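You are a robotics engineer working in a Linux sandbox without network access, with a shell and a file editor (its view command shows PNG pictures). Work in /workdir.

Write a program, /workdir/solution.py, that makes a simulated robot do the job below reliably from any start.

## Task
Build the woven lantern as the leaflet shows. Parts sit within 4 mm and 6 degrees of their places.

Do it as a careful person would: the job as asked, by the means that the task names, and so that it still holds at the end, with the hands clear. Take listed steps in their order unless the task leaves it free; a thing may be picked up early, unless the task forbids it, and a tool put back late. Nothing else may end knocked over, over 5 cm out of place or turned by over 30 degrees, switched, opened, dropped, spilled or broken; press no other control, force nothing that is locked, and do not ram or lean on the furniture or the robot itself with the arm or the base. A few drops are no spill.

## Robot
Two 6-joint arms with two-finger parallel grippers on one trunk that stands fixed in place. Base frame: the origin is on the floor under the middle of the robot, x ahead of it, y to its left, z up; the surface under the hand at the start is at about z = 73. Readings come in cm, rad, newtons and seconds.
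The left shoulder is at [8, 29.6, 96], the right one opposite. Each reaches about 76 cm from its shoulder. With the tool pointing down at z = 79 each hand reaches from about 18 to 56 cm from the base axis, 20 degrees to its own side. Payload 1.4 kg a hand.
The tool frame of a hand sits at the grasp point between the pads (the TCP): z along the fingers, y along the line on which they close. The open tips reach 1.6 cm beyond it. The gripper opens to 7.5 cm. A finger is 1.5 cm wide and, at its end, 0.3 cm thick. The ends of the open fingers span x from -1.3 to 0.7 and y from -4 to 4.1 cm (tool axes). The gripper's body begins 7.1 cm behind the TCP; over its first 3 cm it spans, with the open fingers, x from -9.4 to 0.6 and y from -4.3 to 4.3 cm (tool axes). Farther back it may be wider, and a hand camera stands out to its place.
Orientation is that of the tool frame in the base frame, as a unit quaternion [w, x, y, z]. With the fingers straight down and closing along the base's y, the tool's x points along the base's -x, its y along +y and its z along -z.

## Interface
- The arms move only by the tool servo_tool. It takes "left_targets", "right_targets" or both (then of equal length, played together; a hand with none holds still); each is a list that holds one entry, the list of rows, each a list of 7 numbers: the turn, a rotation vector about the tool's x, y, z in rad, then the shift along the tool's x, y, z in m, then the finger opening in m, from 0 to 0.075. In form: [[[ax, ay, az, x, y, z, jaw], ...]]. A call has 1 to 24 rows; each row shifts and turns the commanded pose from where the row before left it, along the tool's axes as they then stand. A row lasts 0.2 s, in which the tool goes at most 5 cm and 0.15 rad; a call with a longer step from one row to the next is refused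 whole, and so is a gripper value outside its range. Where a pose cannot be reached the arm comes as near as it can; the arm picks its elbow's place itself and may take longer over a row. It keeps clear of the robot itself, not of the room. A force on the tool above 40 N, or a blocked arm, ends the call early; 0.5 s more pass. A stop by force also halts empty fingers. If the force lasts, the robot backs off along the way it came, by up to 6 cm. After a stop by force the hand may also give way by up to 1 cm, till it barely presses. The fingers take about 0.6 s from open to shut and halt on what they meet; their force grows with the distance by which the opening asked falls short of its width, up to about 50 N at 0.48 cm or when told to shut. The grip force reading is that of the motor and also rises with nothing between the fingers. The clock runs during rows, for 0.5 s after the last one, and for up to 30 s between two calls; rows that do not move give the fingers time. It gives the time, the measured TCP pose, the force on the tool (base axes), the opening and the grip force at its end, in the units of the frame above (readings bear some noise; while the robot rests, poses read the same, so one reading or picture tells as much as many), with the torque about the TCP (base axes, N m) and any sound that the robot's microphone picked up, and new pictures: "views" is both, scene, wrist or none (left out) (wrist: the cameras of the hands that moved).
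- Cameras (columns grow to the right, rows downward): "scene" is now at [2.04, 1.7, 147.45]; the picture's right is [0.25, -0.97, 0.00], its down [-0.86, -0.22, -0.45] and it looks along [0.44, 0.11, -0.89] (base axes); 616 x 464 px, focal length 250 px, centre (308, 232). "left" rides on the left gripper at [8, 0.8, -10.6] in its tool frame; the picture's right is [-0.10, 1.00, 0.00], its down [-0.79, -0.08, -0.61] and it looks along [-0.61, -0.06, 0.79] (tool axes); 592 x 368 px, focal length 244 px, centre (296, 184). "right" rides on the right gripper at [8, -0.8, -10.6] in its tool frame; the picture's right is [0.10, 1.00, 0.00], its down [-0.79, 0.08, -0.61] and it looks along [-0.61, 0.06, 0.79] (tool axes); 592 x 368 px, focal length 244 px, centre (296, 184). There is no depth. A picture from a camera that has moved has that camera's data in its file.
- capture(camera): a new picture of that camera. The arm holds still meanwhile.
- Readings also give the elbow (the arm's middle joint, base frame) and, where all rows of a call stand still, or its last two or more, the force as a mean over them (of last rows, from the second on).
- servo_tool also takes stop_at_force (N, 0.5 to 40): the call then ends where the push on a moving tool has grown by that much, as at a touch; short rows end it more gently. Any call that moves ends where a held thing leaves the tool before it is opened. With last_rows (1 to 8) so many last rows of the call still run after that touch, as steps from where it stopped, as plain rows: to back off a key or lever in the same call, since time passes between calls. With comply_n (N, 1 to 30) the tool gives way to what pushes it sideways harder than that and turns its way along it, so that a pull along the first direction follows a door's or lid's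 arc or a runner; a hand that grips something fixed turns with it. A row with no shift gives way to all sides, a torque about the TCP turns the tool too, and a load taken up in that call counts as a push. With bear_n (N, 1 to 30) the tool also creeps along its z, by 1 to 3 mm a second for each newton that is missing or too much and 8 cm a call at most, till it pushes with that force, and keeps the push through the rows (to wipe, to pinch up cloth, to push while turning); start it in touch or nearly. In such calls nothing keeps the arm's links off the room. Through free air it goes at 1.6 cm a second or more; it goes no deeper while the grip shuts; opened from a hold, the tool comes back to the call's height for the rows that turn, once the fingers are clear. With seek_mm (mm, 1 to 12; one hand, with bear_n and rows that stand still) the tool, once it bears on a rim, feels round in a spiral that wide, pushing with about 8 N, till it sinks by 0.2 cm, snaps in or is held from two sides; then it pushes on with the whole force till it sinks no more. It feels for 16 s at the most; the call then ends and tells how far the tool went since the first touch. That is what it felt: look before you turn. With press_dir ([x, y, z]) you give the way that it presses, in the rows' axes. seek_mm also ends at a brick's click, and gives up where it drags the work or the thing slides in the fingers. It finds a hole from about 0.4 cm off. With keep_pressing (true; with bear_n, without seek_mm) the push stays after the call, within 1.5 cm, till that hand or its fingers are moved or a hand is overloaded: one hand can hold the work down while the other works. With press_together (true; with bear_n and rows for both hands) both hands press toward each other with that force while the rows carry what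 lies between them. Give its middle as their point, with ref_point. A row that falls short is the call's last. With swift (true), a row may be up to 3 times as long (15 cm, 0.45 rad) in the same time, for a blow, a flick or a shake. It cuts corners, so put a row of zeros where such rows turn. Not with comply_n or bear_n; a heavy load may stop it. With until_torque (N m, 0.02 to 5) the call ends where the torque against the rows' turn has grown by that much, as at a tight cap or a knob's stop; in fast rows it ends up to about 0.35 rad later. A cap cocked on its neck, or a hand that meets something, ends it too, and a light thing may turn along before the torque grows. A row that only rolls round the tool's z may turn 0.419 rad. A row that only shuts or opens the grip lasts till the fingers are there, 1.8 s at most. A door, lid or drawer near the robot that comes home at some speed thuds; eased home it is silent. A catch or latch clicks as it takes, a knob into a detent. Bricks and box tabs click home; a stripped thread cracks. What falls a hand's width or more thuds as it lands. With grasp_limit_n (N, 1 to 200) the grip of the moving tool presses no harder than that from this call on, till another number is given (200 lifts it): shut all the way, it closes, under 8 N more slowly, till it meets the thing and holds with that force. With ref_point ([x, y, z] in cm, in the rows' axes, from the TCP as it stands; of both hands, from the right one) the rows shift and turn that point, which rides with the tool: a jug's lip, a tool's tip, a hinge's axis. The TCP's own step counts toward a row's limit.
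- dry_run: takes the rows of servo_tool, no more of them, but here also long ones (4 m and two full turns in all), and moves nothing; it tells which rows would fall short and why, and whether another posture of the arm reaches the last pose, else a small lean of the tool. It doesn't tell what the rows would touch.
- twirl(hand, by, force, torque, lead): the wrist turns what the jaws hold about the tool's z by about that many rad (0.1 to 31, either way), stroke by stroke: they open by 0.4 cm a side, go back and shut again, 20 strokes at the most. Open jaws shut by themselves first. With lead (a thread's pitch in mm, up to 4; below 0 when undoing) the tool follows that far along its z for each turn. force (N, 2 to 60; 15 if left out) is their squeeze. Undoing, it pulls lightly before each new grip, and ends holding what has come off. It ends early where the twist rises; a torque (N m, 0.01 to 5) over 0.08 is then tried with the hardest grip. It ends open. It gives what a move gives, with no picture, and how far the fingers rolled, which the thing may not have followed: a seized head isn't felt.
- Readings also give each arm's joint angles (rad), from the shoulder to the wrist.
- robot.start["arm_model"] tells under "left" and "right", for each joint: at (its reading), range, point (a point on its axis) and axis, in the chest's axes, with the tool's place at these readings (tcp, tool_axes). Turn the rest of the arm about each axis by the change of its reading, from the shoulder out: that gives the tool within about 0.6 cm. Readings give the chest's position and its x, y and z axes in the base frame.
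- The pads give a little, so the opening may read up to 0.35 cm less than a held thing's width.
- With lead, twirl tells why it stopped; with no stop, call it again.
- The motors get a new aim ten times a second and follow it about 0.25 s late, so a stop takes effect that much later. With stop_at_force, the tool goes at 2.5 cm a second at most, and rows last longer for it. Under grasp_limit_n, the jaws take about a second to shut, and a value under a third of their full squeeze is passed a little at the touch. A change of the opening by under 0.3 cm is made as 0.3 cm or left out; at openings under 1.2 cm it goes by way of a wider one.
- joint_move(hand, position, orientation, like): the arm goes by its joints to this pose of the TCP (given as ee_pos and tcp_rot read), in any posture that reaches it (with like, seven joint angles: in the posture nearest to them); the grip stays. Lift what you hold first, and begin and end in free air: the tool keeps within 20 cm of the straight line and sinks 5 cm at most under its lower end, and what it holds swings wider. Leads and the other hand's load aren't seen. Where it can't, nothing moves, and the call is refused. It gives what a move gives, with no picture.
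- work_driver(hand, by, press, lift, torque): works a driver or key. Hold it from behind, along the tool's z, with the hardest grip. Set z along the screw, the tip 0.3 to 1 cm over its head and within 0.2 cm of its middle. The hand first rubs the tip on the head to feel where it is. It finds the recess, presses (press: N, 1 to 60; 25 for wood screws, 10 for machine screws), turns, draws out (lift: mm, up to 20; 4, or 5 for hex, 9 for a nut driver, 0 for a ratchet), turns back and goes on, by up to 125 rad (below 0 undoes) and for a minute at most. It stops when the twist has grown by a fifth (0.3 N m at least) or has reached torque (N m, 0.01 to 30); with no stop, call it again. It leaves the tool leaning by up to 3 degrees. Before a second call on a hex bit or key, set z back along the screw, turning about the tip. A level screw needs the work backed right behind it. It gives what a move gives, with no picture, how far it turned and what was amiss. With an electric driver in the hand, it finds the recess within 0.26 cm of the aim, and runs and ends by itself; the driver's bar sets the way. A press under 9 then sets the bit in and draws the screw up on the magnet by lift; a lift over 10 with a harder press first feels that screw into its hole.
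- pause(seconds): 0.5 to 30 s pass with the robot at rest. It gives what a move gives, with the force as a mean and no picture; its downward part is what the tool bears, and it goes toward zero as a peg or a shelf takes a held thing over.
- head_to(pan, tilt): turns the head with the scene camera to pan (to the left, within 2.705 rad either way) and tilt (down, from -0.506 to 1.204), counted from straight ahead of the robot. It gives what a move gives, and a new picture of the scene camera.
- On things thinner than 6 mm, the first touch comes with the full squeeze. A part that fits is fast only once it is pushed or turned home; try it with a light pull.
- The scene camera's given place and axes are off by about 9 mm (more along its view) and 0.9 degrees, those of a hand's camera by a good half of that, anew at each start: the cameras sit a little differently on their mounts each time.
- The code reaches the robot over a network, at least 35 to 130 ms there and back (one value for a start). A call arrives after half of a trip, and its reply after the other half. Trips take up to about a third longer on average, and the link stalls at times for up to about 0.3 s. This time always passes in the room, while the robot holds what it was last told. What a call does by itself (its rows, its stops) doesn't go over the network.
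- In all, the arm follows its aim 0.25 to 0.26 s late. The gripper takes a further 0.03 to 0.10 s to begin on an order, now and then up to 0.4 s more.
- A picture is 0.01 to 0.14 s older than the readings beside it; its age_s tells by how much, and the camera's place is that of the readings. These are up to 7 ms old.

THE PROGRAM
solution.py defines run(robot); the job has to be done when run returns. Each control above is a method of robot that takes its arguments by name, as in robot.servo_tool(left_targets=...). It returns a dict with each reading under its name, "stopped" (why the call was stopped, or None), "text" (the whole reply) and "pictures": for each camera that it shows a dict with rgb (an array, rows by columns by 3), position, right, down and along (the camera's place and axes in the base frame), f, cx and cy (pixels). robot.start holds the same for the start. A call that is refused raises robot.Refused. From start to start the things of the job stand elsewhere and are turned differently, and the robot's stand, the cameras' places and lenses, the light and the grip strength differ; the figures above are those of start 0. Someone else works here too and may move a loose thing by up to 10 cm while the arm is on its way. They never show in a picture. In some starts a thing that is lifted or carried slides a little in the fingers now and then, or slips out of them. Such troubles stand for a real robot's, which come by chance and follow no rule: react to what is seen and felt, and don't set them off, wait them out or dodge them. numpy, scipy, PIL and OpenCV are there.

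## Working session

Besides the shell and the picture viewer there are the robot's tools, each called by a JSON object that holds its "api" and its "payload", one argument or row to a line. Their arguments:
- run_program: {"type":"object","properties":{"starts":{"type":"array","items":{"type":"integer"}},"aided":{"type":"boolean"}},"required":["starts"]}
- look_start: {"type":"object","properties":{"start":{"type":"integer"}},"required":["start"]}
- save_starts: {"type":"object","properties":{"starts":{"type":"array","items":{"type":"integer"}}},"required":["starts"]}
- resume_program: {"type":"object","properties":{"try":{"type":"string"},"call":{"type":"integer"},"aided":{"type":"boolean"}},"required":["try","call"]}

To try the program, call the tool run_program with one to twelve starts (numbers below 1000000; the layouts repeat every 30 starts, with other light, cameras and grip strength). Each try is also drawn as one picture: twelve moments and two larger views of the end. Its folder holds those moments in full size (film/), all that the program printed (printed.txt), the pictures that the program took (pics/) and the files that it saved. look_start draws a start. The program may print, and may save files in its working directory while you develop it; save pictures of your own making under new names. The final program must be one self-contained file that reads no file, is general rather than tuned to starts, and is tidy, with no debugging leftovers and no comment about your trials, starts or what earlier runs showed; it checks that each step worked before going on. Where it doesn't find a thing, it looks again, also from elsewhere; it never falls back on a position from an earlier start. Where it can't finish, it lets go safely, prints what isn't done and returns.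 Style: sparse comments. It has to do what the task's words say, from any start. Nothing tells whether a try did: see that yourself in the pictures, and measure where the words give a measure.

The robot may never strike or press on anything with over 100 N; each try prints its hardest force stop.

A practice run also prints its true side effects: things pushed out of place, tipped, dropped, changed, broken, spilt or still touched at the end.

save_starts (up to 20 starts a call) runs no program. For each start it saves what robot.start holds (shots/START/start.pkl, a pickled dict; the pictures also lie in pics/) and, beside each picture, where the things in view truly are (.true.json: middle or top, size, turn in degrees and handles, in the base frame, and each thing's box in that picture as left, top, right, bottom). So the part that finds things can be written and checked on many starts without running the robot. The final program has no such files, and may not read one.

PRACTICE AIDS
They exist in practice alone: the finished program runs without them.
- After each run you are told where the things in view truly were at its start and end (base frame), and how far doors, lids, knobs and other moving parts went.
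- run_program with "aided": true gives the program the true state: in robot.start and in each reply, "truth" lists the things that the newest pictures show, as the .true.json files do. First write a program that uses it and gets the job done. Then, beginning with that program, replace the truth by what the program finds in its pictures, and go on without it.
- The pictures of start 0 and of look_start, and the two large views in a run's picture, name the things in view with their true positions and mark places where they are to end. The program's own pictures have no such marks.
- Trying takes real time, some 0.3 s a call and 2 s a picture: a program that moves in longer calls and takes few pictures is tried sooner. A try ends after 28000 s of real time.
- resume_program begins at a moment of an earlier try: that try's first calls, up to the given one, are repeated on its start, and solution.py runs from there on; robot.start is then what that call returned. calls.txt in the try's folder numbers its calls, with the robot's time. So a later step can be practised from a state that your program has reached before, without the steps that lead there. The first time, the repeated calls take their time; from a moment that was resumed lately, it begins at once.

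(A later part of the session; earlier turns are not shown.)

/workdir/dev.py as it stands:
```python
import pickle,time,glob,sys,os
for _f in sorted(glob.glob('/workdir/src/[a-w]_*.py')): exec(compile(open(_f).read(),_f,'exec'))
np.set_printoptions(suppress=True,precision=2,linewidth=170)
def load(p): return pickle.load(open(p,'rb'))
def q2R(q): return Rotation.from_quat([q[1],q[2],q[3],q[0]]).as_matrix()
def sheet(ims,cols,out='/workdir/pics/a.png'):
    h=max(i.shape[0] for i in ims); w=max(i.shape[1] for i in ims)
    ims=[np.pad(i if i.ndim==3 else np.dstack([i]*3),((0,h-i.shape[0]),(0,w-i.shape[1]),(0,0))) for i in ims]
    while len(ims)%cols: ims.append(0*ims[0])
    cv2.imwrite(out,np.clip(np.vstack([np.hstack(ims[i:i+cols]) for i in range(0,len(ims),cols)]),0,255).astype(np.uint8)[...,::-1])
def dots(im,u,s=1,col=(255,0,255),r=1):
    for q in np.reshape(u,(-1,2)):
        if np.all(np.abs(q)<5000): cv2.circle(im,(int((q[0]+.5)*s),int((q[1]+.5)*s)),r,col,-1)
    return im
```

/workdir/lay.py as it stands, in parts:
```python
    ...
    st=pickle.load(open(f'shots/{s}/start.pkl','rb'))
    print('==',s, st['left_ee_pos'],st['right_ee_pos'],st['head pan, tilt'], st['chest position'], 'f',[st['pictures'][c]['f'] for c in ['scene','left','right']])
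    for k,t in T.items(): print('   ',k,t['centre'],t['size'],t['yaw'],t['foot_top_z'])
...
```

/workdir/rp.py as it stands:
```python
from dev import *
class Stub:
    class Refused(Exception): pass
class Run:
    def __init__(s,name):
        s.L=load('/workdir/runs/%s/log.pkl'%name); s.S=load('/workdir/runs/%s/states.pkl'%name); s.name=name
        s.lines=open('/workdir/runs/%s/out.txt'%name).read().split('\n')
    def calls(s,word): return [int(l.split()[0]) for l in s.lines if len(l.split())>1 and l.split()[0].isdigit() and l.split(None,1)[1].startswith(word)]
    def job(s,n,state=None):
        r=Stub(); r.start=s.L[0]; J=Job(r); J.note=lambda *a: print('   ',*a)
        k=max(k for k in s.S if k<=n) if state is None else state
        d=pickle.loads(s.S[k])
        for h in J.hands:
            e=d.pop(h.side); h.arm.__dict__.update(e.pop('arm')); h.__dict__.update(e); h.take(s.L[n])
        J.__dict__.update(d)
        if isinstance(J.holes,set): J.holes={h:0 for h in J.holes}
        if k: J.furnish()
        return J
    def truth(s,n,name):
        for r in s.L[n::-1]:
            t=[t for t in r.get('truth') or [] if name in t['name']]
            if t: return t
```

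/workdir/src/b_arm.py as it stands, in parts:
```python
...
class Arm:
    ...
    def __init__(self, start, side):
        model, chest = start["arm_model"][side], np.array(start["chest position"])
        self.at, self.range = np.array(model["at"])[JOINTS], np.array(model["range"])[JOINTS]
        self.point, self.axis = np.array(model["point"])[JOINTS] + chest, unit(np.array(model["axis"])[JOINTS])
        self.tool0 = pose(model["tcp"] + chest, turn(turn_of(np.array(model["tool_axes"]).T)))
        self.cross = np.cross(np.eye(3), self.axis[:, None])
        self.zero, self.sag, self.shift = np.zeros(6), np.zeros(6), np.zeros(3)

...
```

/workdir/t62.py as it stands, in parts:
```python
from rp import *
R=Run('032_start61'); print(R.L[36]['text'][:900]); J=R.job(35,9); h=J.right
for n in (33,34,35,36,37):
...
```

```bash
cd /workdir && cat src/g_ribs.py
```

```text
def top_grip(slant, point=(-0.2, 0, 0.3), depth=1.1):
    """A rib's pose in the frame of a tool that holds it by its top, its tip slanted toward the camera."""
    R = attitude(0, slant).T
    return pose(point - (RIB_LEN - depth) * R[:, 2], R)


class Ribs:
    """The steps that carry the ribs from the rack to the foot. Only the left hand plants them."""

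    def racked(self, slot):
        return pose(apply(self.rack, RACK_HOLES[slot] - RACK_DEPTH * Z))

    def planted(self, hole, more=0.04):
        """The pose of a rib that stands in this hole of the foot, and leans by more than the hole does."""
        out = self.foot[:3, :3] @ around(8)[hole]
        R = turn((LEAN + more) * np.cross(out, Z) - self.holes.get(hole, 0) / RIB_LEN * out)
        return pose(self.foot[:3, 3] + HOLE_CIRCLE * out, R) @ pose(-HOLE_DEPTH * Z)

    def top_grips(self, hand):
        """Grips on a rib's top, the best first. The left hand has to see the rib's tip and reach the next hole."""
        if hand is self.right:
            return [top_grip(slant) for slant in np.radians([30, 38, 22, 46])]
        camera = View(self.robot.start["pictures"]["left"], hand.mount)
        grips = [top_grip(slant) for slant in np.radians(np.arange(25, 10, -0.5))]
        grips = [min(grips, key=lambda held: abs(camera.pixel(held[:3, 3])[1] - row)) for row in (36, 27, 20)]
        seat = self.planted(self.next_hole()) @ pose(Z, turn(hand.arm.bearing(self.foot[:3, 3]) * Z))
        return [held for held in grips if hand.arm.ik(seat @ inv(held), spare=0.18) is not None] or grips[-1:]

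    def next_hole(self):
        far = lambda hole: np.linalg.norm(self.planted(hole)[:3, 3] - self.left.arm.point[0])
        return max(set(range(8)) - set(self.holes), key=far)

    def draw_plan(self, hand, slot, rib):
        """The poses above, on and after the grip of a rib in the rack, with that grip; and their clearance."""
        bearing, options = hand.arm.bearing(rib[:3, 3]), []
        steps = pose(3.3 * Z, turn(-0.04 * Y)), pose(), pose(3.8 * Z, turn(-0.045 * Y))
        for rank, held in enumerate(self.top_grips(hand)):
            for yaw in np.radians([0, 12, -12, 25, -25, 40, -40]):
                poses = [rib @ pose(R=turn((bearing + yaw) * Z)) @ step @ inv(held) for step in steps]
                options.append((0.6 * abs(yaw) + 0.15 * rank, poses, (*poses, held)))
        return hand.choose(options, 1.2, [("rack", slot), "arm"], 2.8)

    def add_rib(self):
        if not self.left.holds and not self.right.holds:
            self.fetch_rib()
        if self.left.holds and not self.good_grip:
            self.hand_over(self.left)
        if self.right.holds:
            self.hand_over(self.right)
        self.plant_rib(self.next_hole())

    def fetch_rib(self):
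        if len(self.slots) + len(self.holes) < 8 and self.fetch_stray(6 if self.slots else None):
            return
        self.slots = self.slots or set(range(8))
        self.furnish()
        for least, hand in itertools.product((0.7, 0.3), self.hands):
            for slot in sorted(self.slots, key=lambda slot: np.linalg.norm(self.racked(slot)[:3, 3] - hand.arm.point[0])):
                if self.draw_plan(hand, slot, self.racked(slot))[1] > least and self.draw_rib(hand, slot):
                    return
        raise Trouble("no rib is to be found in reach")

    def draw_rib(self, hand, slot):
        """Draws the rib from this slot of the rack, if there is one."""
        self.ready(hand)
        first = self.draw_plan(hand, slot, self.racked(slot))[0]
        if first is None:
            return False
        hand.go(first[0], jaw=2.8, rest=1, picture=True)
        rib, sure = find_standing_rib(hand.view(), self.racked(slot))
        self.note("rack", hand.side, slot, apply(rib, RIB_LEN * Z) - self.racked(slot)[:3, 3], sure)
        if sure > 0.9:
            _, grip, lifted, held = self.draw_plan(hand, slot, rib)[0] or first
            self.grasp_rib(hand, grip, held)
            hand.glide(lifted, step=1.2)
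        self.slots.remove(slot)
        self.furnish()
        return sure > 0.9

    def grasp_rib(self, hand, grip, held, lying=False):
        hand.glide(shifted(grip, lying * Z), step=1.5)
        hand.settle(shifted(grip, lying * Z), 0.15)
        if lying:
            hand.nudge(np.r_[0, 0, 0, -1.3 * Z], step=0.5)
        hand.grip(0)
        if not 0.4 < hand.gap < 1:
            hand.grip(2.8)
            raise Trouble("the fingers missed a rib")
        hand.hold("rib", shifted(held, (inv(hand.T) @ grip)[:3, 3] * [1, 0, 1]))
        self.good_grip = not lying

    def fetch_stray(self, looks):
        """Searches the table for a rib that has fallen, and picks it up."""
        rack_sides = moved([(x, y, z, 0.7) for x in (-4.4, 4.4) for y in range(-9, 10) for z in (0, -1.5, -3)], self.rack)
        standing = np.vstack([rack_sides, *map(rib_balls, [*map(self.racked, self.slots), *map(self.planted, self.holes)])])
        for view, spot in itertools.islice(self.table_views(standing), looks):
            score, ends = search_lying_rib(view, spot, 18)
            near = ends.mean(0)
            self.note("stray?", spot[:2], round(score, 2), near[:2])
            for hand in sorted(self.hands, key=lambda hand: np.linalg.norm(near - hand.arm.point[0])) * int(score > 0.36):
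                self.ready(hand)
                sides = (0.7, 0.3, 18), (-0.7, 0.3, 18), (0, -0.2, 18)
                views = [hand.view(standing) for side in sides if self.look_at(hand, near, *side)]
                rib, sure = find_lying_rib(views, near) if len(views) > 1 else (None, 0)
                plan, room = hand.choose(self.stray_options(hand, rib), 1, ["table", "arm"], 2.4) if sure > 0.35 else (None, 0)
                self.note("stray", hand.side, round(sure, 2), round(room, 2), rib is not None and apply(rib, [0 * Z, RIB_LEN * Z]).ravel())
                if room > 0.1:
                    grip, held, way_out = plan
                    hand.go(shifted(grip, 5 * Z), jaw=2.4)
                    self.grasp_rib(hand, grip, held, lying=True)
                    hand.glide(shifted(grip, way_out + 0.4 * Z), step=1)
                    hand.rise(5 * Z)
                    return True
        return False

    def stray_options(self, hand, rib):
        """Grips from above on a fallen rib, each with the shift along it that draws it from under the planted ones."""
        middle = apply(rib, RIB_LEN / 2 * Z)
        cage = [self.solids["table"], *(self.solids["rib", hole] for hole in self.holes)]
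        for up in (rib[:3, 2], -rib[:3, 2]):
            swept = line(middle - RIB_LEN / 2 * up, middle + RIB_LEN / 2 * up, 0.5) + np.arange(2, 18, 0.5)[:, None, None] * Z
            pull = next((d for d in range(0, 18, 2) if min(solid(swept + d * up).min() for solid in cage) > RIB_R), 18)
            for depth, tilt, flip, spin in itertools.product((3, 5.5, 8), (0, 0.35, -0.35, 0.7, -0.7), (1, -1), (0, 0.35, -0.35)):
                side = flip * unit(np.cross(Z, up))
                held = top_grip(flip * (np.pi / 2 + tilt), (0, 0, 1.1 + 0.8 * abs(tilt)), depth)
                grip = pose(middle - RIB_LEN / 2 * up, np.c_[np.cross(side, up), side, up] @ turn(spin * Z)) @ inv(held)
                poses = [shifted(grip, d * up + height * Z) for d in {0, pull / 2, pull} for height in (1, 5)]
                yield 0.03 * (depth + pull) + 0.4 * abs(tilt) + abs(spin), poses, (grip, held, pull * up)

    def meeting(self, giver):
        """How a rib is held out to the other hand: the giver's pose, the taker's poses and the taker's grip."""
        taker, best = giver.other, (0, None)
        held, across = self.top_grips(taker)[0], np.sign(taker.arm.point[0, 1])
        spins = [pose(R=turn(angle * Z)) for angle in np.radians(np.arange(0, 360, 20))]
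        for swing, rise, x in itertools.product((0, 0.4, -0.4), (0, 0.4, -0.4), (34, 40)):
            up = np.cos(rise) * level(across * (np.pi / 2 + swing)) + np.sin(rise) * Z
            rib = upright([x, 0, 107] - RIB_LEN / 2 * up, [x, 0, 107] + RIB_LEN / 2 * up)
            offers = [rib @ spin @ pose(RIB_LEN * Z, turn(np.pi * X)) @ inv(giver.held) for spin in spins]
            offer, room = giver.choose([(0, [T, T @ pose(-4 * Z)], T) for T in offers], 4, ["arm"])
            if room > best[0]:
                steps = [(pose(7 * Z, turn(s * 0.6 * Z)), pose(3.5 * Z), pose()) for s in (-1, 1)]
                takes = [[rib @ spin @ step @ inv(held) for step in some] for spin in spins for some in steps]
                take, also = taker.choose([(0, poses, poses) for poses in takes], 4, ["arm"], 2.8)
                best = max(best, (min(room, also), (offer, take, held)), key=lambda option: option[0])
                if best[0] > 2.5:
                    break
        if best[1] is None:
            raise Trouble("the hands cannot meet")
        return best[1]

    def hand_over(self, giver):
        taker = giver.other
        if not taker.calibrated:
            self.ready(taker)
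        self.ready(giver)
        offer, (aside, before, grip), held = self.meeting(giver)
        giver.go(offer, rest=1)
        rib = giver.T @ inv(offer) @ grip @ held
        taker.go(aside, jaw=2.8, rest=1, picture=True)
        views = [taker.view()]
        taker.glide(before, step=2.5, rest=1, picture=True)
        seen, sure = find_offered_rib(views + [taker.view()], rib)
        self.note("offer", giver.side, apply(seen, RIB_LEN * Z) - apply(rib, RIB_LEN * Z), offset(rib, seen)[:3], sure)
        if sure < 0.8:
            raise Trouble("the rib that is held out is not to be seen")
        self.grasp_rib(taker, seen @ pose(-0.5 * Z) @ inv(held), held)
        giver.let_go(2.8)
        giver.rise(-4 * giver.T[:3, 2])
        giver.park()

    def hole_options(self, hole):
        """Ways to plant a rib: it hovers with its tip beside the hole, so that the camera sees both."""
        hand, seat = self.left, self.planted(hole, -0.01)
        mouth, bearing = apply(seat, HOLE_DEPTH * Z), hand.arm.bearing(seat[:3, 3])
        others = [solid for name, solid in self.solids.items() if name[0] == "rib" or name == "ring"]
        for yaw in np.radians(np.arange(-60, 61, 10)):
            R = seat[:3, :3] @ turn((bearing + yaw) * Z)
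            eye = (pose(mouth, R) @ inv(hand.held) @ hand.mount)[:3, 3]
            sight = (eye - mouth) / ((eye - mouth) @ R[:, 2])
            for side, back in itertools.product((1, -1), (0, 0.06)):
                beside = 1.35 * side * R[:, 1]
                tip = mouth + 1.3 * sight + beside
                hover = upright(tip, mouth + 1.3 * sight + R @ [-back * RIB_LEN, 0, RIB_LEN], R)
                lines = np.vstack([line(end + sight, eye, 0.5) for end in (mouth, tip)])
                hidden = any(solid(lines).min() < 0.55 for solid in others)
                poses = [T @ inv(hand.held) for T in (hover, pose(mouth, R @ turn(-back * Y)), pose(seat[:3, 3], R))]
                yield 0.5 * abs(yaw) + 3 * back + hidden, poses, (poses[0], R, back, sight, beside * [1, 1, 0])

    def plant_rib(self, hole):
        hand = self.left
        self.ready(hand)
        expected, early, felt, depth = apply(self.planted(hole), HOLE_DEPTH * Z), 0, False, 0
        for attempt in range(6):
            choice, room = hand.choose(self.hole_options(hole), 0.7, ["foot", "table"], 1.4, NO_BALLS)
            if choice is None or room < 0:
                break
            hover, R, back, sight, beside = choice
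            if attempt:
                hand.glide(hover, step=1, rest=1, picture=True)
            else:
                hand.go(hover, margin=1.5, rest=1, picture=True)
            held, sure, as_thought = find_held_rib(hand.own_view(), hand.held)
            mouth, quality = find_hole(hand.view(), expected)
            self.note("over", hole, round(room, 2), mouth - expected, round(quality, 2), held[:3, 3], apply(held, RIB_LEN * Z), round(sure, 2), as_thought)
            if quality < 0.4 or np.linalg.norm(mouth - expected) > 0.7:
                raise Trouble("a hole of the foot is not in its place")
            if sure < 0.25:
                break
            hand.hold("rib", held)
            inward = unit(np.cross(Z, R[:, 2]))

            def lower(aim):
                """Lowers the tip along the camera's line of sight, then along the hole."""
                def at(height):
                    tip, deep = aim + height * R[:, 2] + max(height, -0.15) * (sight - R[:, 2]), np.clip(-height, 0, 1)
                    return pose(tip, turn(0.03 * deep * inward) @ R @ turn(back * (deep - 1) * Y)) @ inv(held)
                return self.insert(at, aim, R[:, 2], 2.3), at(1)

            if not felt and (depth > 0.3 or not as_thought):
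                # The rib's reach is in doubt: a touch on the foot beside the hole tells it.
                depth, above = lower(mouth + beside)
                hand.glide(shifted(above, -depth * sight), step=0.7)
                early, felt = -depth, True
                self.note("felt", early)
            depth, above = lower(mouth + early * sight + 0.04 * max(attempt - 1, 0) * level(2.4 * attempt))
            if depth > (0.85 if felt else 1.15):
                return self.release_rib(hole, mouth - expected)
            hand.glide(above, step=0.7)
            early -= np.clip(depth + 0.1, -0.5, 0.3) * (depth < 0.3)
        self.good_grip = False
        raise Trouble("a rib does not go into its hole")

    def insert(self, at, mouth, up, deepest):
        """Lowers the load in short steps along at(height) until it is held up; returns how deep it has got."""
        hand, tip = self.left, self.left.held[:3, 3]
        hand.glide(at(1.15), step=1)
        height = asked = (apply(hand.T, tip) - mouth) @ up
        waits = 0
        while (hand.force @ up < 3.2 or height > 0.6) and height - asked < 0.8 and height > -deepest:
            aside = np.linalg.norm(apply(at(height), tip) - apply(hand.T, tip))
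            wait = height > 0.1 and aside > 0.1 + 0.12 * height and waits < 7
            step = 0 if wait else 0.35 if height > 0.7 else 0.25
            gain = 0.6 if height > -0.3 else 0.3
            hand.nudge(offset(at(height), at(height - step)) + gain * hand.correction(at(height), tip))
            height, asked, waits = (apply(hand.T, tip) - mouth) @ up, asked - step, waits + wait
            self.note("   in", round(asked, 2), round(height, 2), apply(hand.T, tip) - apply(at(height), tip), round(hand.force @ up, 1))
        hand.play([hand.aim + 0.5 * (hand.read - hand.aim)])
        return -height

    def release_rib(self, hole, error):
        """Leans the planted rib straight toward the middle, lets it go and sees that it stands."""
        hand, goal = self.left, shifted(self.planted(hole, 0.03), error)
        top, up = apply(hand.held, RIB_LEN * Z), goal[:3, 2]
        for _ in range(5):
            amiss = np.cross(up, np.cross(apply(goal, RIB_LEN * Z) - apply(hand.T, top), up))
            self.note("   top", amiss)
            if np.linalg.norm(amiss) < 0.14:
                break
            hand.nudge(0.7 * np.r_[np.cross(up, amiss) / RIB_LEN, amiss])
        hand.let_go(1.6)
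        hand.rise(3.4 * up)
        self.holes[hole] = 0
        self.furnish()
        if hole not in self.count_ribs():
            raise Trouble("a rib does not stand in its hole")

    def count_ribs(self):
        """Sees which holes hold a rib and how far each has slid sideways; returns their tops."""
        tops = find_rib_tops(self.apex_view(), self.foot, self.holes)
        P, outs = np.reshape(list(tops.values()), (-1, 3)) - self.foot[:3, 3], around(8)[list(tops)] @ self.foot[:3, :3].T
        misfit = lambda c: np.r_[np.sum((P - c) * outs, 1) - c[2], 0.3 * (c - 2.7 * Z)]
        middle = least_squares(misfit, 2.7 * Z, loss="soft_l1", f_scale=0.05).x
        self.holes = dict(zip(tops, np.sum((P - middle) * np.cross(Z, outs), 1)))
        self.note("count", list(self.holes), np.array(list(self.holes.values())))
        self.furnish()
        return tops

    def true_ribs(self):
        """Sets those ribs right that have slid sideways in their holes."""
        more, pushed = np.zeros((8, 3)), {}
        for allowed in (0.25, 0.3, 0.35, 0.4, 0.45, 0.45):
            tops = self.count_ribs()
            if len(tops) < 8:
                raise Trouble("not all ribs stand in the foot")
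            for hole, side in pushed.items():
                more[hole, side] += np.clip(side * self.holes[hole], -0.3, 0.3)
            sides = {hole: int(np.sign(slid)) for hole, slid in self.holes.items() if abs(slid) > allowed}
            pushed = {hole: side for hole, side in sides.items() if self.straighten(hole, side, tops, more[hole, side])}
            if not pushed:
                return

    def straighten(self, hole, side, tops, more):
        """Pushes a rib's top to its place with one finger, which slips in beside it from within the circle."""
        hand, beside, options = self.left, (hole + side) % 8, []
        place = tops[hole] - self.holes[hole] * np.cross(Z, self.foot[:3, :3] @ around(8)[hole])
        across = unit(tops[beside] - tops[hole])
        out = side * np.cross(across, Z)
        between = (tops[hole] + tops[beside]) / 2 - 0.12 * across
        end = place + (RIB_R - more) * across - 0.45 * out
        way = between - 1.9 * out + 2.5 * Z, between - 1.9 * out, between - 0.45 * out, end
        for facing, tilt, lean, y in itertools.product((out, -out), (0.35, 0.15, 0.55, 0), (0, 0.2, -0.2), (3.75, -4)):
            R = turn(lean * out) @ attitude(heading(facing), tilt)
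            pad = np.array([-0.2, y * np.sign(R[:, 1] @ across), 0.85])
            poses = [pose(point - R @ pad, R) for point in way]
            cost = 0.5 * abs(tilt - 0.35) + abs(lean) + 0.05 * (y < 0) - 0.1 * facing @ level(hand.arm.bearing(end))
            options.append((cost, poses, (poses, pad)))
        choice, room = hand.choose(options, 0.5, [("rib", other) for other in self.holes], 7.5)
        self.note("straighten", hole, side, round(more, 2), round(room, 2))
        if room < 0.1:
            return False
        (above, inside, slipped_in, pushed), pad = choice
        hand.go(above, margin=1.5, jaw=7.5)
        hand.glide(inside, step=1)
        hand.settle(inside, 0.1, pad)
        hand.glide(slipped_in, step=0.4)
        hand.shove(pushed, pad, -across)
        hand.glide(shifted(pushed, 0.45 * across), step=0.5)
        hand.rise(2.5 * Z)
        tops[hole], self.holes[hole] = place, 0
        self.furnish()
        return True
```

```bash
cd /workdir && cat src/h_parts.py
```

```text
def grip_on(name, yaw, tilt, side):
    """The tool's pose in a part's frame: across the candle, spread in the crown's hole, or on a band's wall."""
    shape, R = SHAPES[name], attitude(yaw, tilt)
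    if name == "candle":
        return pose((shape.height - 1.5) * Z - R @ [-0.4, 0, 0.5], R)
    if name == "crown":
        return pose((shape.height - 1.1) * Z - R @ [0, 0, 1.6], R)
    R, z = turn(yaw * Z) @ turn(side * LEAN * X) @ attitude(0, tilt), shape.height - 0.9
    wall = z * Z + np.interp(z, *shape.profile.T[::-1]) * side * level(yaw + np.pi / 2)
    return pose(wall - R @ [-0.4, 0, 0.7], R)


def way_off(tool):
    """The shift that takes the tool off a part: up, or back along the fingers where they point at the trunk."""
    return 4.5 * (tool[:3, 2] / tool[2, 2] if tool[0, 2] < -0.3 else Z)


def jaws_for(name):
    """The openings for coming up to a part, for holding it and for letting it go."""
    return {"candle": (6.2, 0, 5.0), "crown": (0.6, 3.2, 0.6)}.get(name, (3.0, 0, 1.4))


def grips_for(name):
    """(cost, tilt, side) of the grips that hold a part well."""
    tilts = [20, 10, 30, 0, 40] + (name != "crown") * [50, -12, -25, -38] + (name == "candle") * [55, 59, -45]
    rate, sides = 0.03 if name == "crown" else 0.01, (1, -1) if "band" in name else (1,)
    return [(rate * abs(tilt - 20), np.radians(tilt), side) for tilt in tilts for side in sides]


class Parts:
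    """The steps that pick up the round parts and put them on the foot. The right hand only brings them nearer."""

    def seat(self, name):
        height = 0 if name == "candle" else 0.2 + 2.9 * STACK.index(name)
        return pose(self.foot[:3, 3] + height * Z)

    def lantern(self):
        return ["foot", "ring", *self.placed, *(("rib", hole) for hole in self.holes)]

    def pick_plan(self, hand, name, T, grips):
        """The tool's pose for picking up a part that lies at T, and its clearance."""
        toppled, options = T[2, 2] < 0.5, []
        ahead = heading(T[2, :3]) if toppled else hand.arm.bearing(T[:3, 3])
        for cost, tilt, side in grips:
            for yaw in [np.pi * (tilt > 0)] if toppled else np.radians(np.arange(-100, 101, 12.5)):
                tool = T @ grip_on(name, ahead + yaw, tilt, side)
                options.append((cost + 0.4 * abs(yaw) * (not toppled), [tool, shifted(tool, way_off(tool))], tool))
        return hand.choose(options, 1.3, [name, "arm"] + ["table"] * (not toppled), jaws_for(name)[0], NO_BALLS)

    def slide(self, tool):
        """How far above its seat a band has to be let go, so that the hand keeps clear of the ribs."""
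        balls, heights = moved(hand_balls(1.4), tool), np.arange(17, 0.1, -0.2)
        balls = balls[np.linalg.norm(balls[:, :2] - self.foot[:2, 3], axis=1) < 7 + balls[:, 3]]
        P = balls[:, :3] + heights[:, None, None] * Z
        room = np.min([(self.solids["rib", hole](P) - balls[:, 3]).min(1) for hole in self.holes], 0)
        return heights[np.minimum.accumulate(room) > 0.3].min(initial=17)

    def put_plan(self, name, held):
        """The part's poses over the lantern and where it is let go, and the clearance."""
        hand, seat, options = self.left, self.seat(name), []
        facing = heading(inv(held)[:3, 1]) - np.pi / 2
        hover = (RING_TOP + 1.4 if name == "candle" else 92.8) - seat[2, 3]
        for yaw in np.radians(np.arange(-90, 91, 7.5)):
            T = seat @ pose(R=turn((hand.arm.bearing(seat[:3, 3]) + yaw - facing) * Z))
            slide = self.slide(T @ inv(held)) if "band" in name else 0.15 * (name == "crown")
            poses = shifted(T, hover * Z), shifted(T, slide * Z)
            options.append((0.4 * abs(yaw) + 0.25 * slide, [P @ inv(held) for P in poses], poses))
        return hand.choose(options, 1.3, self.lantern() + [name, "arm"], jaws_for(name)[2], NO_BALLS)

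    def fitting_grips(self, name):
        """The grips with which the left hand can put a part in its place, with the cost of doing so."""
        fitting = []
        for cost, tilt, side in grips_for(name):
            if name == "candle" and not 0 <= tilt < 0.9:
                continue
            held = inv(grip_on(name, 0, tilt, side))
            poses, room = self.put_plan(name, held)
            spare = self.put_plan(name, held @ pose(-Z, turn(0.05 * Y)))[1] if room > 0.8 else 0
            if spare > 0.5:
                fitting.append((cost + 0.25 * (poses[1][2, 3] - self.seat(name)[2, 3]), tilt, side))
        return fitting

    def carrier(self, name, fitting):
        """Which hand takes a part, the tool's pose for it, and whether it can go on to the lantern."""
        tool, room = self.pick_plan(self.left, name, self.at[name], fitting)
        if room > 0.8:
            return self.left, tool, True
        plans = [(hand, *self.pick_plan(hand, name, self.at[name], grips_for(name))) for hand in self.hands]
        hand, other_tool, other_room = max(plans, key=lambda plan: min(plan[2], 1.3) - 0.01 * np.linalg.norm(plan[0].arm.point[0] - self.at[name][:3, 3]))
        if room > max(other_room - 0.2, 0.2):
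            return self.left, tool, True
        return hand, other_tool if other_room > 0.1 else None, False

    def fetch(self, name):
        """Ends with the part in the left hand; one that lies awkwardly is first set down nearer."""
        fitting = self.fitting_grips(name)
        for hand in self.hands:
            if name in hand.left_at:
                self.at.setdefault(name, hand.left_at.pop(name))
        for _ in range(5):
            if name not in self.at:
                self.survey(name)
            hand = self.carrier(name, fitting)[0]
            self.ready(hand)
            if not self.locate(hand, name):
                continue
            chosen, tool, onward = self.carrier(name, fitting)
            if tool is None:
                raise Trouble(f"the {name} is out of reach")
            self.ready(chosen)
            self.pick(chosen, name, tool)
            if onward:
                return
            self.set_down(chosen, fitting)
        raise Trouble(f"the {name} cannot be got hold of")

    def pick(self, hand, name, tool):
        wide, tight, _ = jaws_for(name)
        hand.go(shifted(tool, way_off(tool)), jaw=wide, rest=1, picture=True)
        T, score = find_part(hand.view(NO_BALLS), SHAPES[name], self.at[name], 2)
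        self.note("pick", hand.side, name, offset(self.at[name], T)[3:], round(score, 2), np.degrees(heading(tool[:3, 1]) - np.pi / 2), np.degrees(np.arcsin(-tool[2, 0])))
        if score < 0.35:
            raise Trouble(f"the {name} is not under the hand")
        tool = shifted(tool, offset(self.at[name], T)[3:])
        if np.linalg.norm(offset(hand.T, tool)[3:5]) > 0.4:
            hand.glide(shifted(tool, 0.85 * way_off(tool)), step=1.5)
        hand.glide(tool, step=1.5)
        hand.settle(tool, 0.2)
        hand.grip(tight)
        hand.hold(name, inv(hand.T) @ T)
        hand.check_hold()
        del self.at[name]
        self.furnish()
        hand.rise(way_off(tool), rest=1, picture=True)
        self.see_load(hand)

    def see_load(self, hand):
        held, quality = find_held_part(hand.own_view(NO_BALLS), SHAPES[hand.holds], hand.held)
        self.note("held", hand.holds, hand.gap, offset(hand.held, held), round(quality, 2))
        if quality > 0.3:
            hand.hold(hand.holds, held)

    def free_spots(self, hand, radius):
        """Bare places on the table, the handiest first."""
        spots = spots_in(24, 52, -28, 60, 3)
        solids = [drum(T[:3, 3], SHAPES[name].radius, 80) for name, T in self.at.items()]
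        solids += [self.solids[name] for name in ("foot", "block", "leaflet")]
        spots = spots[np.min([solid(spots + Z) for solid in solids], 0) > radius + 2.5]
        far = lambda hand: np.linalg.norm(spots[:, :2] - hand.arm.point[0, :2], axis=1)
        return spots[np.argsort(np.abs(far(self.left) - 40) + np.maximum(far(hand) - 45, 0) + 0.5 * np.abs(spots[:, 0] - 32))]

    def set_down(self, hand, fitting=None):
        """Sets a part on the table, where the left hand can take it with a fitting grip."""
        name, facing = hand.holds, heading(inv(hand.held)[:3, 1]) - np.pi / 2
        for spot in self.free_spots(hand, SHAPES[name].radius)[:40]:
            options = []
            for yaw in np.radians(np.arange(-90, 91, 15)):
                tool = pose(spot + 0.25 * Z, turn((hand.arm.bearing(spot) + yaw - facing) * Z)) @ inv(hand.held)
                options.append((0.4 * abs(yaw), [tool, shifted(tool, 4.5 * Z)], tool))
            tool, room = hand.choose(options, 1.5, ["table"], jaws_for(name)[2], NO_BALLS)
            if room > 1 and (not fitting or self.pick_plan(self.left, name, pose(spot), fitting)[1] > 1.2):
                break
        else:
            raise Trouble(f"there is no place to set the {name} down")
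        self.note("set down", hand.side, name, spot)
        hand.go(shifted(tool, 4.5 * Z), rest=1, picture=True)
        place = tool @ hand.held
        self.see_load(hand)
        tool = place @ inv(hand.held)
        hand.glide(tool, step=1.2)
        hand.settle(tool, 0.2, hand.held[:3, 3])
        hand.let_go(jaws_for(name)[2])
        hand.rise(4.5 * Z)
        self.at[name] = pose(spot)
        self.furnish()

    def lay_down_rib(self, hand):
        options = []
        for spot, yaw, lean in itertools.product(self.free_spots(hand, 6)[:40:5], np.arange(0, 6.2, 0.8), (1.5, 1, 0.5, 0)):
            for spin in np.arange(4) * np.pi / 2:
                tool = pose(spot + Z, turn(lean * level(yaw)) @ turn(spin * Z)) @ inv(hand.held)
                options.append((-0.5 * lean, [tool], tool))
        tool, room = hand.choose(options, 0.5)
        if room < 0.2:
            raise Trouble("there is no place to lay the rib down")
        hand.go(tool)
        hand.let_go(3)
        hand.rise(4 * Z)

    def hover(self, name):
        """Brings the load over its place and sees how it lies in the fingers; returns where it is let go."""
        hand = self.left
        self.ready(hand)
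        for move in (hand.go, hand.glide):
            poses, room = self.put_plan(name, hand.held)
            if room < 0.2:
                raise Trouble(f"the {name} lies badly in the fingers")
            before = hand.held
            move(poses[0] @ inv(hand.held), rest=1, picture=True)
            self.see_load(hand)
            if np.linalg.norm(offset(before, hand.held) * [7, 7, 7, 1, 1, 1]) < 0.5:
                break
        return poses[1]

    def add_candle(self):
        hand = self.left
        self.fetch("candle")
        seat = self.hover("candle")
        for attempt in range(6):
            view = hand.view(moved([[0, 0, z, 2.0] for z in (0.5, 2, 3.5, 5)], hand.T @ hand.held))
            foot, _, quality = fit_outline([view], self.foot, foot_outline, (8, 5, 3, 2), [0.01] * 3 + [0.5] * 3)
            self.note("ring", offset(self.foot, foot), round(quality, 2))
            if quality < 0.4:
                raise Trouble("the foot is not in its place")
            mouth = apply(foot, (RING_TOP - FOOT_TOP) * Z) + 0.04 * max(attempt - 1, 0) * level(2.4 * attempt)
            at = lambda height: pose(mouth + height * Z, seat[:3, :3]) @ inv(hand.held)
            if self.insert(at, mouth, Z, 1.4) > 0.65:
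                break
            hand.glide(at(1.4), step=0.7, rest=1, picture=True)
            self.see_load(hand)
        else:
            raise Trouble("the candle does not go into the ring")
        hand.let_go(jaws_for("candle")[2])
        hand.rise(5.5 * Z, rest=1, picture=True)
        elsewhere = (self.look_at(hand, mouth, yaw, 0.3, 18, ["ring"]) and self.candle_stands() for yaw in (0.7, -0.7))
        if not self.candle_stands() and not any(elsewhere):
            raise Trouble("the candle does not stand in the ring")
        self.placed.append("candle")
        self.furnish()

    def candle_stands(self):
        outline, spread = SHAPES["candle"].outline, [1e-3] * 3 + [0.05] * 3
        T, _, quality = fit_outline([self.left.view(NO_BALLS)], self.seat("candle"), outline, (6, 4, 3), spread)
        self.note("candle", offset(self.seat("candle"), T)[3:], round(quality, 2))
        return quality > 0.4 and np.linalg.norm(offset(self.seat("candle"), T)) < 0.7

    def add_ring(self, name):
        """Lowers a band or the crown over the ribs as far as the hand can follow, and lets it go."""
        hand = self.left
        if name not in self.placed and name not in self.at:
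            self.placed += [name] * (name in self.stack_offsets([name]))
        if name not in self.placed:
            self.fetch(name)
            low = self.hover(name)
            self.note("slide", name, round(low[2, 3] - self.seat(name)[2, 3], 1))
            hand.glide(low @ inv(hand.held), step=1.5)
            hand.settle(low @ inv(hand.held), 0.1, hand.held[:3, 3], 6)
            self.note("off", apply(hand.T, hand.held[:3, 3]) - low[:3, 3])
            hand.let_go(jaws_for(name)[2])
            hand.rise((93.5 - low[2, 3]) * Z)
            self.placed.append(name)
        self.furnish()
        self.true_up()

    def stack_offsets(self, names):
        """How far each of these parts lies off the lantern's middle, if it is seen at the height of its seat."""
        views, offsets = self.lantern_views(), {}
        for name in names:
            others = [self.solids[other] for other in self.lantern() if other != name]
            off, quality = find_stacked_part(views, SHAPES[name], self.seat(name), others)
            self.note("   stack", name, off[:2], round(quality, 2))
            if quality > 0.3:
                offsets[name] = off * [1, 1, 0]
        return offsets

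    def true_up(self):
        """Pushes what has landed off the middle to its place, from the bottom up. The ribs centre the lowest band."""
        pushed, way, deeper = None, None, 0
        for _ in range(8):
            offsets = self.stack_offsets(self.placed[1:])
            if self.placed[-1] not in offsets:
                raise Trouble(f"the {self.placed.pop()} is not on its seat")
            for name, off in offsets.items():
                size = np.linalg.norm(off)
                if name != STACK[0] and size > (0.23 if name == self.placed[-1] else 0.28):
                    again = name == pushed and unit(off) @ way > 0.7
                    pushed, way, deeper = name, unit(off), deeper + 0.6 * size if again else 0.15
                    if self.push(name, way, deeper):
                        break
                    if size > 0.38:
                        raise Trouble(f"the {name} lies off the middle, out of the fingers' reach")
            else:
                return
        raise Trouble("the bands do not stay in the middle")

    def push_options(self, name, way):
        """Poses in which the tips of the shut fingers just touch a seated part, from about this side."""
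        seat, balls, bearing = self.seat(name), hand_balls(0), self.left.arm.bearing(self.foot[:3, 3])
        tips, shape = balls[balls[:, 2] > 1], SHAPES[name]
        asides, yaws = np.arange(-1.05, 1.1, 0.35), np.arange(-1.6, 1.7, 0.4)
        for aside, yaw, tilt, lean in itertools.product(asides, yaws, (0, 0.4, 0.8), (0, 0.3, 0.6)):
            out = level(heading(way) + aside)
            R = turn(lean * np.cross(Z, out)) @ attitude(bearing + yaw, tilt)
            tip = tips[np.argmin(tips[:, :3] @ R.T @ out)]
            reach = np.interp(1.2, *shape.profile.T[::-1]) + shape.skin + tip[3]
            T = pose(seat[:3, 3] + 1.2 * Z + reach * out - R @ tip[:3], R)
            gaps = self.solids[name](apply(T, balls[:, :3])) - balls[:, 3]
            if gaps[balls[:, 2] < 0].min() > 0.25:
                T = shifted(T, -gaps.min() * out)
                yield 0.45 * abs(aside) + 0.1 * (abs(yaw) + tilt + abs(lean - 0.3)), [T, shifted(T, 2.2 * out)], (T, out, tip[:3])

    def push(self, name, way, deeper):
        hand = self.left
        choice, room = hand.choose(self.push_options(name, way), 0.8, [name], 0)
        self.note("push", name, way[:2], round(deeper, 2), round(room, 2))
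        if room < 0.4:
            return False
        T, out, tip = choice
        T = shifted(T, -deeper * out)
        hand.go(shifted(T, 2.2 * out), margin=1.5, jaw=0)
        hand.glide(shifted(T, 0.9 * out), step=1)
        hand.shove(T, tip, -out)
        hand.glide(shifted(T, 2.2 * out), step=1)
        return True
```

```bash
cd /workdir && cat > /tmp/q.py <<'E'
from rp import *
np.set_printoptions(precision=2,suppress=True,linewidth=200)
R=Run('032_start61')
for n in range(30,40):
    r=R.L[n]
    print(n,np.array(r.get('right_joint angles')), r.get('right_ee_pos'), r.get('stopped'))
    t=r['text']
    if 'reach' in t or 'block' in t: print('    ',t[:500].replace('\n',' | '))
print(np.array(R.L[0]['arm_model']['right']['range']))
for l in R.lines[:70]: print(l[:200])
E
python3 /tmp/q.py 2>&1 | head -80 || true; cp /tmp/q.py q.py; python3 q.py | head -70
```

```text
30 [0.7  0.35 0.   1.61 0.88 1.89 0.87] [38.07, -5.59, 92.71] None
31 [ 0.21  1.32  0.    0.29  1.21  1.13 -0.89] [61.1, -14.18, 83.91] None
32 [ 0.16  1.23  0.    0.25  1.38  1.12 -0.94] [59.68, -17.3, 89.6] None
33 [0.52 1.18 0.   0.02 1.55 1.77 0.46] [52.34, -4.87, 96.69] None
34 [0.52 1.18 0.   0.02 1.55 1.77 0.46] [52.31, -4.91, 96.8] None
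35 [0.52 1.18 0.   0.02 1.55 1.77 0.46] [52.31, -4.91, 96.8] None
36 [-1.31  1.1   0.    0.06  1.53  1.56  0.04] [19.69, -80.23, 99.72] stopped in row 22 (right hand): the arm was blocked; the commanded pose is now the measured one
     time: 150.1 | left_ee_pos: [10.11, 53.89, 101.27] | left_tcp_rot: [0.012, -0.643, 0.766, 0.017] | left_contact_force: [-0.3, 0.1, -0.2] | left_ft_torque: [-0.01, 0.02, -0.02] | left_finger_gap: 7.47 | left_finger_force: 0.0 | left_joint angles: [-1.393, 0.024, 0.0, 1.665, 1.412, 1.583, 0.003] | left_elbow: [6.5, 32.6, 122.4] | right_ee_pos: [19.69, -80.23, 99.72] | right_tcp_rot: [0.182, 0.61, 0.761, -0.129] | right_contact_force: [0.5, -4.9, 3.1] | right_ft_torque: [-0.02, 0.0, -0.01] | right_finger_gap: 7.51 | right_fing
37 [-1.31  1.1   0.    0.06  1.53  1.56  0.04] [19.7, -80.23, 99.71] None
38 [-1.31  1.1   0.    0.06  1.53  1.56  0.04] [19.7, -80.22, 99.7] None
39 [-1.4   0.01  0.    1.69  1.39  1.56  0.  ] [10.21, -53.7, 100.86] None
[[-2.58  3.02]
 [-1.54  2.06]
 [ 0.    0.  ]
 [ 0.03  3.05]
 [-1.54  1.54]
 [ 0.03  3.11]
 [-2.06  2.06]]
0 STEP get_bearings
4 sight left 0 [-0.    0.05  0.2  -0.86  2.59  0.1 ] 1.0
5 sight left 0 [ 0.05  0.01  0.01 -0.85  0.15 -0.02] 0.8839285714285714
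6 sight left 0 [-0.   -0.01 -0.    0.   -0.06  0.07] 0.9508928571428571
7 sight left 0 [ 0.   -0.01  0.   -0.   -0.01 -0.03] 1.0
8 sight left 1 [ 0.02  0.02  0.01  1.09  1.72 -0.43] 0.3939393939393939
9 sight left 1 [-0.   -0.01 -0.01  0.26  3.24  0.47] 0.6666666666666666
9 zero [ 0.6   0.04 -0.14 -2.05  1.67  0.14] [-0.87 -0.51 -0.07] 0.49313198815577125
9 bearings [32.84 17.4  75.  ] [48.02 -8.98 76.45] [0.04 1.8  0.  ] ['narrow openwork band', 'crown', 'striped band', 'wide openwork band', 'black band', 'red band', 'candle']
9 STEP add_candle
10 locate left candle [-0.15  0.   -0.21] 0.9761904690946852
11 pick left candle [ 0.16 -0.02  0.02] 0.97 -71.49347078601731 50.0
15 held candle 3.66 [ 0.    0.   -0.   -0.34  0.03 -0.14] 0.87
16 SLIP candle [60.29 -5.96 80.81]
17 TROUBLE add_candle the candle is not in the fingers
23 survey {'crown': array([ 52.8, -27.2]), 'narrow openwork band': array([50. , 56.8]), 'wide openwork band': array([47.2, 36. ]), 'striped band': array([32.4, -9.6]), 'black band': array([31.2, 55.2]
24 foot [ 0.   -0.    0.    0.12 -0.05  0.09] 0.9508928571428571
25 count [] []
27 sight right 0 [ 0.04  0.02  0.01 -0.4   1.71  0.25] 0.825
28 sight right 0 [-0.02  0.01 -0.01 -0.07  0.43 -0.44] 0.7916666666666666
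29 sight right 0 [-0.   -0.01 -0.    0.18  0.23  0.22] 0.75
30 sight right 0 [0.   0.   0.   0.02 0.15 0.03] 0.7583333333333333
30 zero [-0.01  0.17  0.2  -0.43  2.25  0.27] [-0.22 -0.41  0.25] 0.42366871579222853
31 locate right candle [-0.49 -1.88 -0.04] 0.1160433844977459
32 locate right candle [ 0.72 -1.53 -0.17] 0.14572710693104468
33 locate right candle [0.12 0.35 0.08] 0.49548133999965877
33 fallen candle [62.14 -7.6  75.17] [ 0.98 -0.17  0.  ] 0.8915777057471987
33 TROUBLE add_candle the candle is out of reach
  # 36 servo_tool stopped in row 22 (right hand): the arm was blocked; the commanded pose is now the measured one ['stops so far: 1', 'stopped in row 22 (right hand): the arm was blocked; the commande
36 TROUBLE add_candle the right arm was held up
  # 37 servo_tool None ['stops so far: 1']
  # 38 servo_tool None ['stops so far: 1']
  # 39 servo_tool None ['stops so far: 1']
  # 40 head_to None ['stops so far: 1']
40 survey {'crown': array([ 52.8, -27.2]), 'narrow openwork band': array([50. , 56.8]), 'wide openwork band': array([47.2, 36. ]), 'striped band': array([32.4, -9.6]), 'black band': array([31.2, 55.2]
  # 41 servo_tool None ['stops so far: 1']
41 foot [ 0.   -0.   -0.   -0.05  0.02  0.07] 0.9464285714285714
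  # 42 servo_tool None ['stops so far: 1']
42 count [] []
  # 43 servo_tool None ['stops so far: 1']
  # 44 servo_tool None ['stops so far: 1']
  # 45 servo_tool None ['stops so far: 1']
45 locate right candle [-0.84 -2.55 -0.1 ] 0.05074632614280314
  # 46 servo_tool None ['stops so far: 1']
46 locate right candle [ 0.46 -1.52 -0.04] 0.12546656116906638
  # 47 servo_tool None ['stops so far: 1']
47 locate right candle [-0.12  0.54  0.01] 0.403292344235077
47 fallen candle [62.17 -7.32 75.08] [ 0.99 -0.15 -0.03] 0.8227732059981688
47 TROUBLE add_candle the candle is out of reach
  # 48 servo_tool None ['stops so far: 1']
  # 49 servo_tool None ['stops so far: 1']
  # 50 servo_tool None ['stops so far: 1']
  # 51 servo_tool None ['stops so far: 1']
  # 52 head_to None ['stops so far: 1']
52 survey {'crown': array([ 52.8, -27.2]), 'narrow openwork band': array([50. , 56.8]), 'wide openwork band': array([47.2, 36. ]), 'striped band': array([32.4, -9.6]), 'black band': array([31.2, 55.2]
  # 53 servo_tool None ['stops so far: 1']
53 foot [ 0.   -0.    0.    0.01  0.06  0.06] 0.9508928571428571
  # 54 servo_tool None ['stops so far: 1']
54 count [] []
  # 55 servo_tool None ['stops so far: 1']
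  # 56 servo_tool None ['stops so far: 1']
  # 57 servo_tool None ['stops so far: 1']
30 [0.7  0.35 0.   1.61 0.88 1.89 0.87] [38.07, -5.59, 92.71] None
31 [ 0.21  1.32  0.    0.29  1.21  1.13 -0.89] [61.1, -14.18, 83.91] None
32 [ 0.16  1.23  0.    0.25  1.38  1.12 -0.94] [59.68, -17.3, 89.6] None
33 [0.52 1.18 0.   0.02 1.55 1.77 0.46] [52.34, -4.87, 96.69] None
34 [0.52 1.18 0.   0.02 1.55 1.77 0.46] [52.31, -4.91, 96.8] None
35 [0.52 1.18 0.   0.02 1.55 1.77 0.46] [52.31, -4.91, 96.8] None
36 [-1.31  1.1   0.    0.06  1.53  1.56  0.04] [19.69, -80.23, 99.72] stopped in row 22 (right hand): the arm was blocked; the commanded pose is now the measured one
     time: 150.1 | left_ee_pos: [10.11, 53.89, 101.27] | left_tcp_rot: [0.012, -0.643, 0.766, 0.017] | left_contact_force: [-0.3, 0.1, -0.2] | left_ft_torque: [-0.01, 0.02, -0.02] | left_finger_gap: 7.47 | left_finger_force: 0.0 | left_joint angles: [-1.393, 0.024, 0.0, 1.665, 1.412, 1.583, 0.003] | left_elbow: [6.5, 32.6, 122.4] | right_ee_pos: [19.69, -80.23, 99.72] | right_tcp_rot: [0.182, 0.61, 0.761, -0.129] | right_contact_force: [0.5, -4.9, 3.1] | right_ft_torque: [-0.02, 0.0, -0.01] | right_finger_gap: 7.51 | right_fing
37 [-1.31  1.1   0.    0.06  1.53  1.56  0.04] [19.7, -80.23, 99.71] None
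38 [-1.31  1.1   0.    0.06  1.53  1.56  0.04] [19.7, -80.22, 99.7] None
39 [-1.4   0.01  0.    1.69  1.39  1.56  0.  ] [10.21, -53.7, 100.86] None
[[-2.58  3.02]
 [-1.54  2.06]
 [ 0.    0.  ]
 [ 0.03  3.05]
 [-1.54  1.54]
 [ 0.03  3.11]
 [-2.06  2.06]]
0 STEP get_bearings
4 sight left 0 [-0.    0.05  0.2  -0.86  2.59  0.1 ] 1.0
5 sight left 0 [ 0.05  0.01  0.01 -0.85  0.15 -0.02] 0.8839285714285714
6 sight left 0 [-0.   -0.01 -0.    0.   -0.06  0.07] 0.9508928571428571
7 sight left 0 [ 0.   -0.01  0.   -0.   -0.01 -0.03] 1.0
8 sight left 1 [ 0.02  0.02  0.01  1.09  1.72 -0.43] 0.3939393939393939
9 sight left 1 [-0.   -0.01 -0.01  0.26  3.24  0.47] 0.6666666666666666
9 zero [ 0.6   0.04 -0.14 -2.05  1.67  0.14] [-0.87 -0.51 -0.07] 0.49313198815577125
9 bearings [32.84 17.4  75.  ] [48.02 -8.98 76.45] [0.04 1.8  0.  ] ['narrow openwork band', 'crown', 'striped band', 'wide openwork band', 'black band', 'red band', 'candle']
9 STEP add_candle
10 locate left candle [-0.15  0.   -0.21] 0.9761904690946852
11 pick left candle [ 0.16 -0.02  0.02] 0.97 -71.49347078601731 50.0
15 held candle 3.66 [ 0.    0.   -0.   -0.34  0.03 -0.14] 0.87
16 SLIP candle [60.29 -5.96 80.81]
17 TROUBLE add_candle the candle is not in the fingers
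23 survey {'crown': array([ 52.8, -27.2]), 'narrow openwork band': array([50. , 56.8]), 'wide openwork band': array([47.2, 36. ]), 'striped band': array([32.4, -9.6]), 'black band': array([31.2, 55.2]
24 foot [ 0.   -0.    0.    0.12 -0.05  0.09] 0.9508928571428571
25 count [] []
27 sight right 0 [ 0.04  0.02  0.01 -0.4   1.71  0.25] 0.825
28 sight right 0 [-0.02  0.01 -0.01 -0.07  0.43 -0.44] 0.7916666666666666
29 sight right 0 [-0.   -0.01 -0.    0.18  0.23  0.22] 0.75
30 sight right 0 [0.   0.   0.   0.02 0.15 0.03] 0.7583333333333333
30 zero [-0.01  0.17  0.2  -0.43  2.25  0.27] [-0.22 -0.41  0.25] 0.42366871579222853
31 locate right candle [-0.49 -1.88 -0.04] 0.1160433844977459
32 locate right candle [ 0.72 -1.53 -0.17] 0.14572710693104468
33 locate right candle [0.12 0.35 0.08] 0.49548133999965877
33 fallen candle [62.14 -7.6  75.17] [ 0.98 -0.17  0.  ] 0.8915777057471987
33 TROUBLE add_candle the candle is out of reach
  # 36 servo_tool stopped in row 22 (right hand): the arm was blocked; the commanded pose is now the measured one ['stops so far: 1', 'stopped in row 22 (right hand): the arm was blocked; the commande
36 TROUBLE add_candle the right arm was held up
  # 37 servo_tool None ['stops so far: 1']
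  # 38 servo_tool None ['stops so far: 1']
  # 39 servo_tool None ['stops so far: 1']
  # 40 head_to None ['stops so far: 1']
40 survey {'crown': array([ 52.8, -27.2]), 'narrow openwork band': array([50. , 56.8]), 'wide openwork band': array([47.2, 36. ]), 'striped band': array([32.4, -9.6]), 'black band': array([31.2, 55.2]
  # 41 servo_tool None ['stops so far: 1']
41 foot [ 0.   -0.   -0.   -0.05  0.02  0.07] 0.9464285714285714
  # 42 servo_tool None ['stops so far: 1']
42 count [] []
  # 43 servo_tool None ['stops so far: 1']
  # 44 servo_tool None ['stops so far: 1']
  # 45 servo_tool None ['stops so far: 1']
45 locate right candle [-0.84 -2.55 -0.1 ] 0.05074632614280314
  # 46 servo_tool None ['stops so far: 1']
46 locate right candle [ 0.46 -1.52 -0.04] 0.12546656116906638
  # 47 servo_tool None ['stops so far: 1']
47 locate right candle [-0.12  0.54  0.01] 0.403292344235077
47 fallen candle [62.17 -7.32 75.08] [ 0.99 -0.15 -0.03] 0.8227732059981688
47 TROUBLE add_candle the candle is out of reach
  # 48 servo_tool None ['stops so far: 1']
  # 49 servo_tool None ['stops so far: 1']
  # 50 servo_tool None ['stops so far: 1']
```

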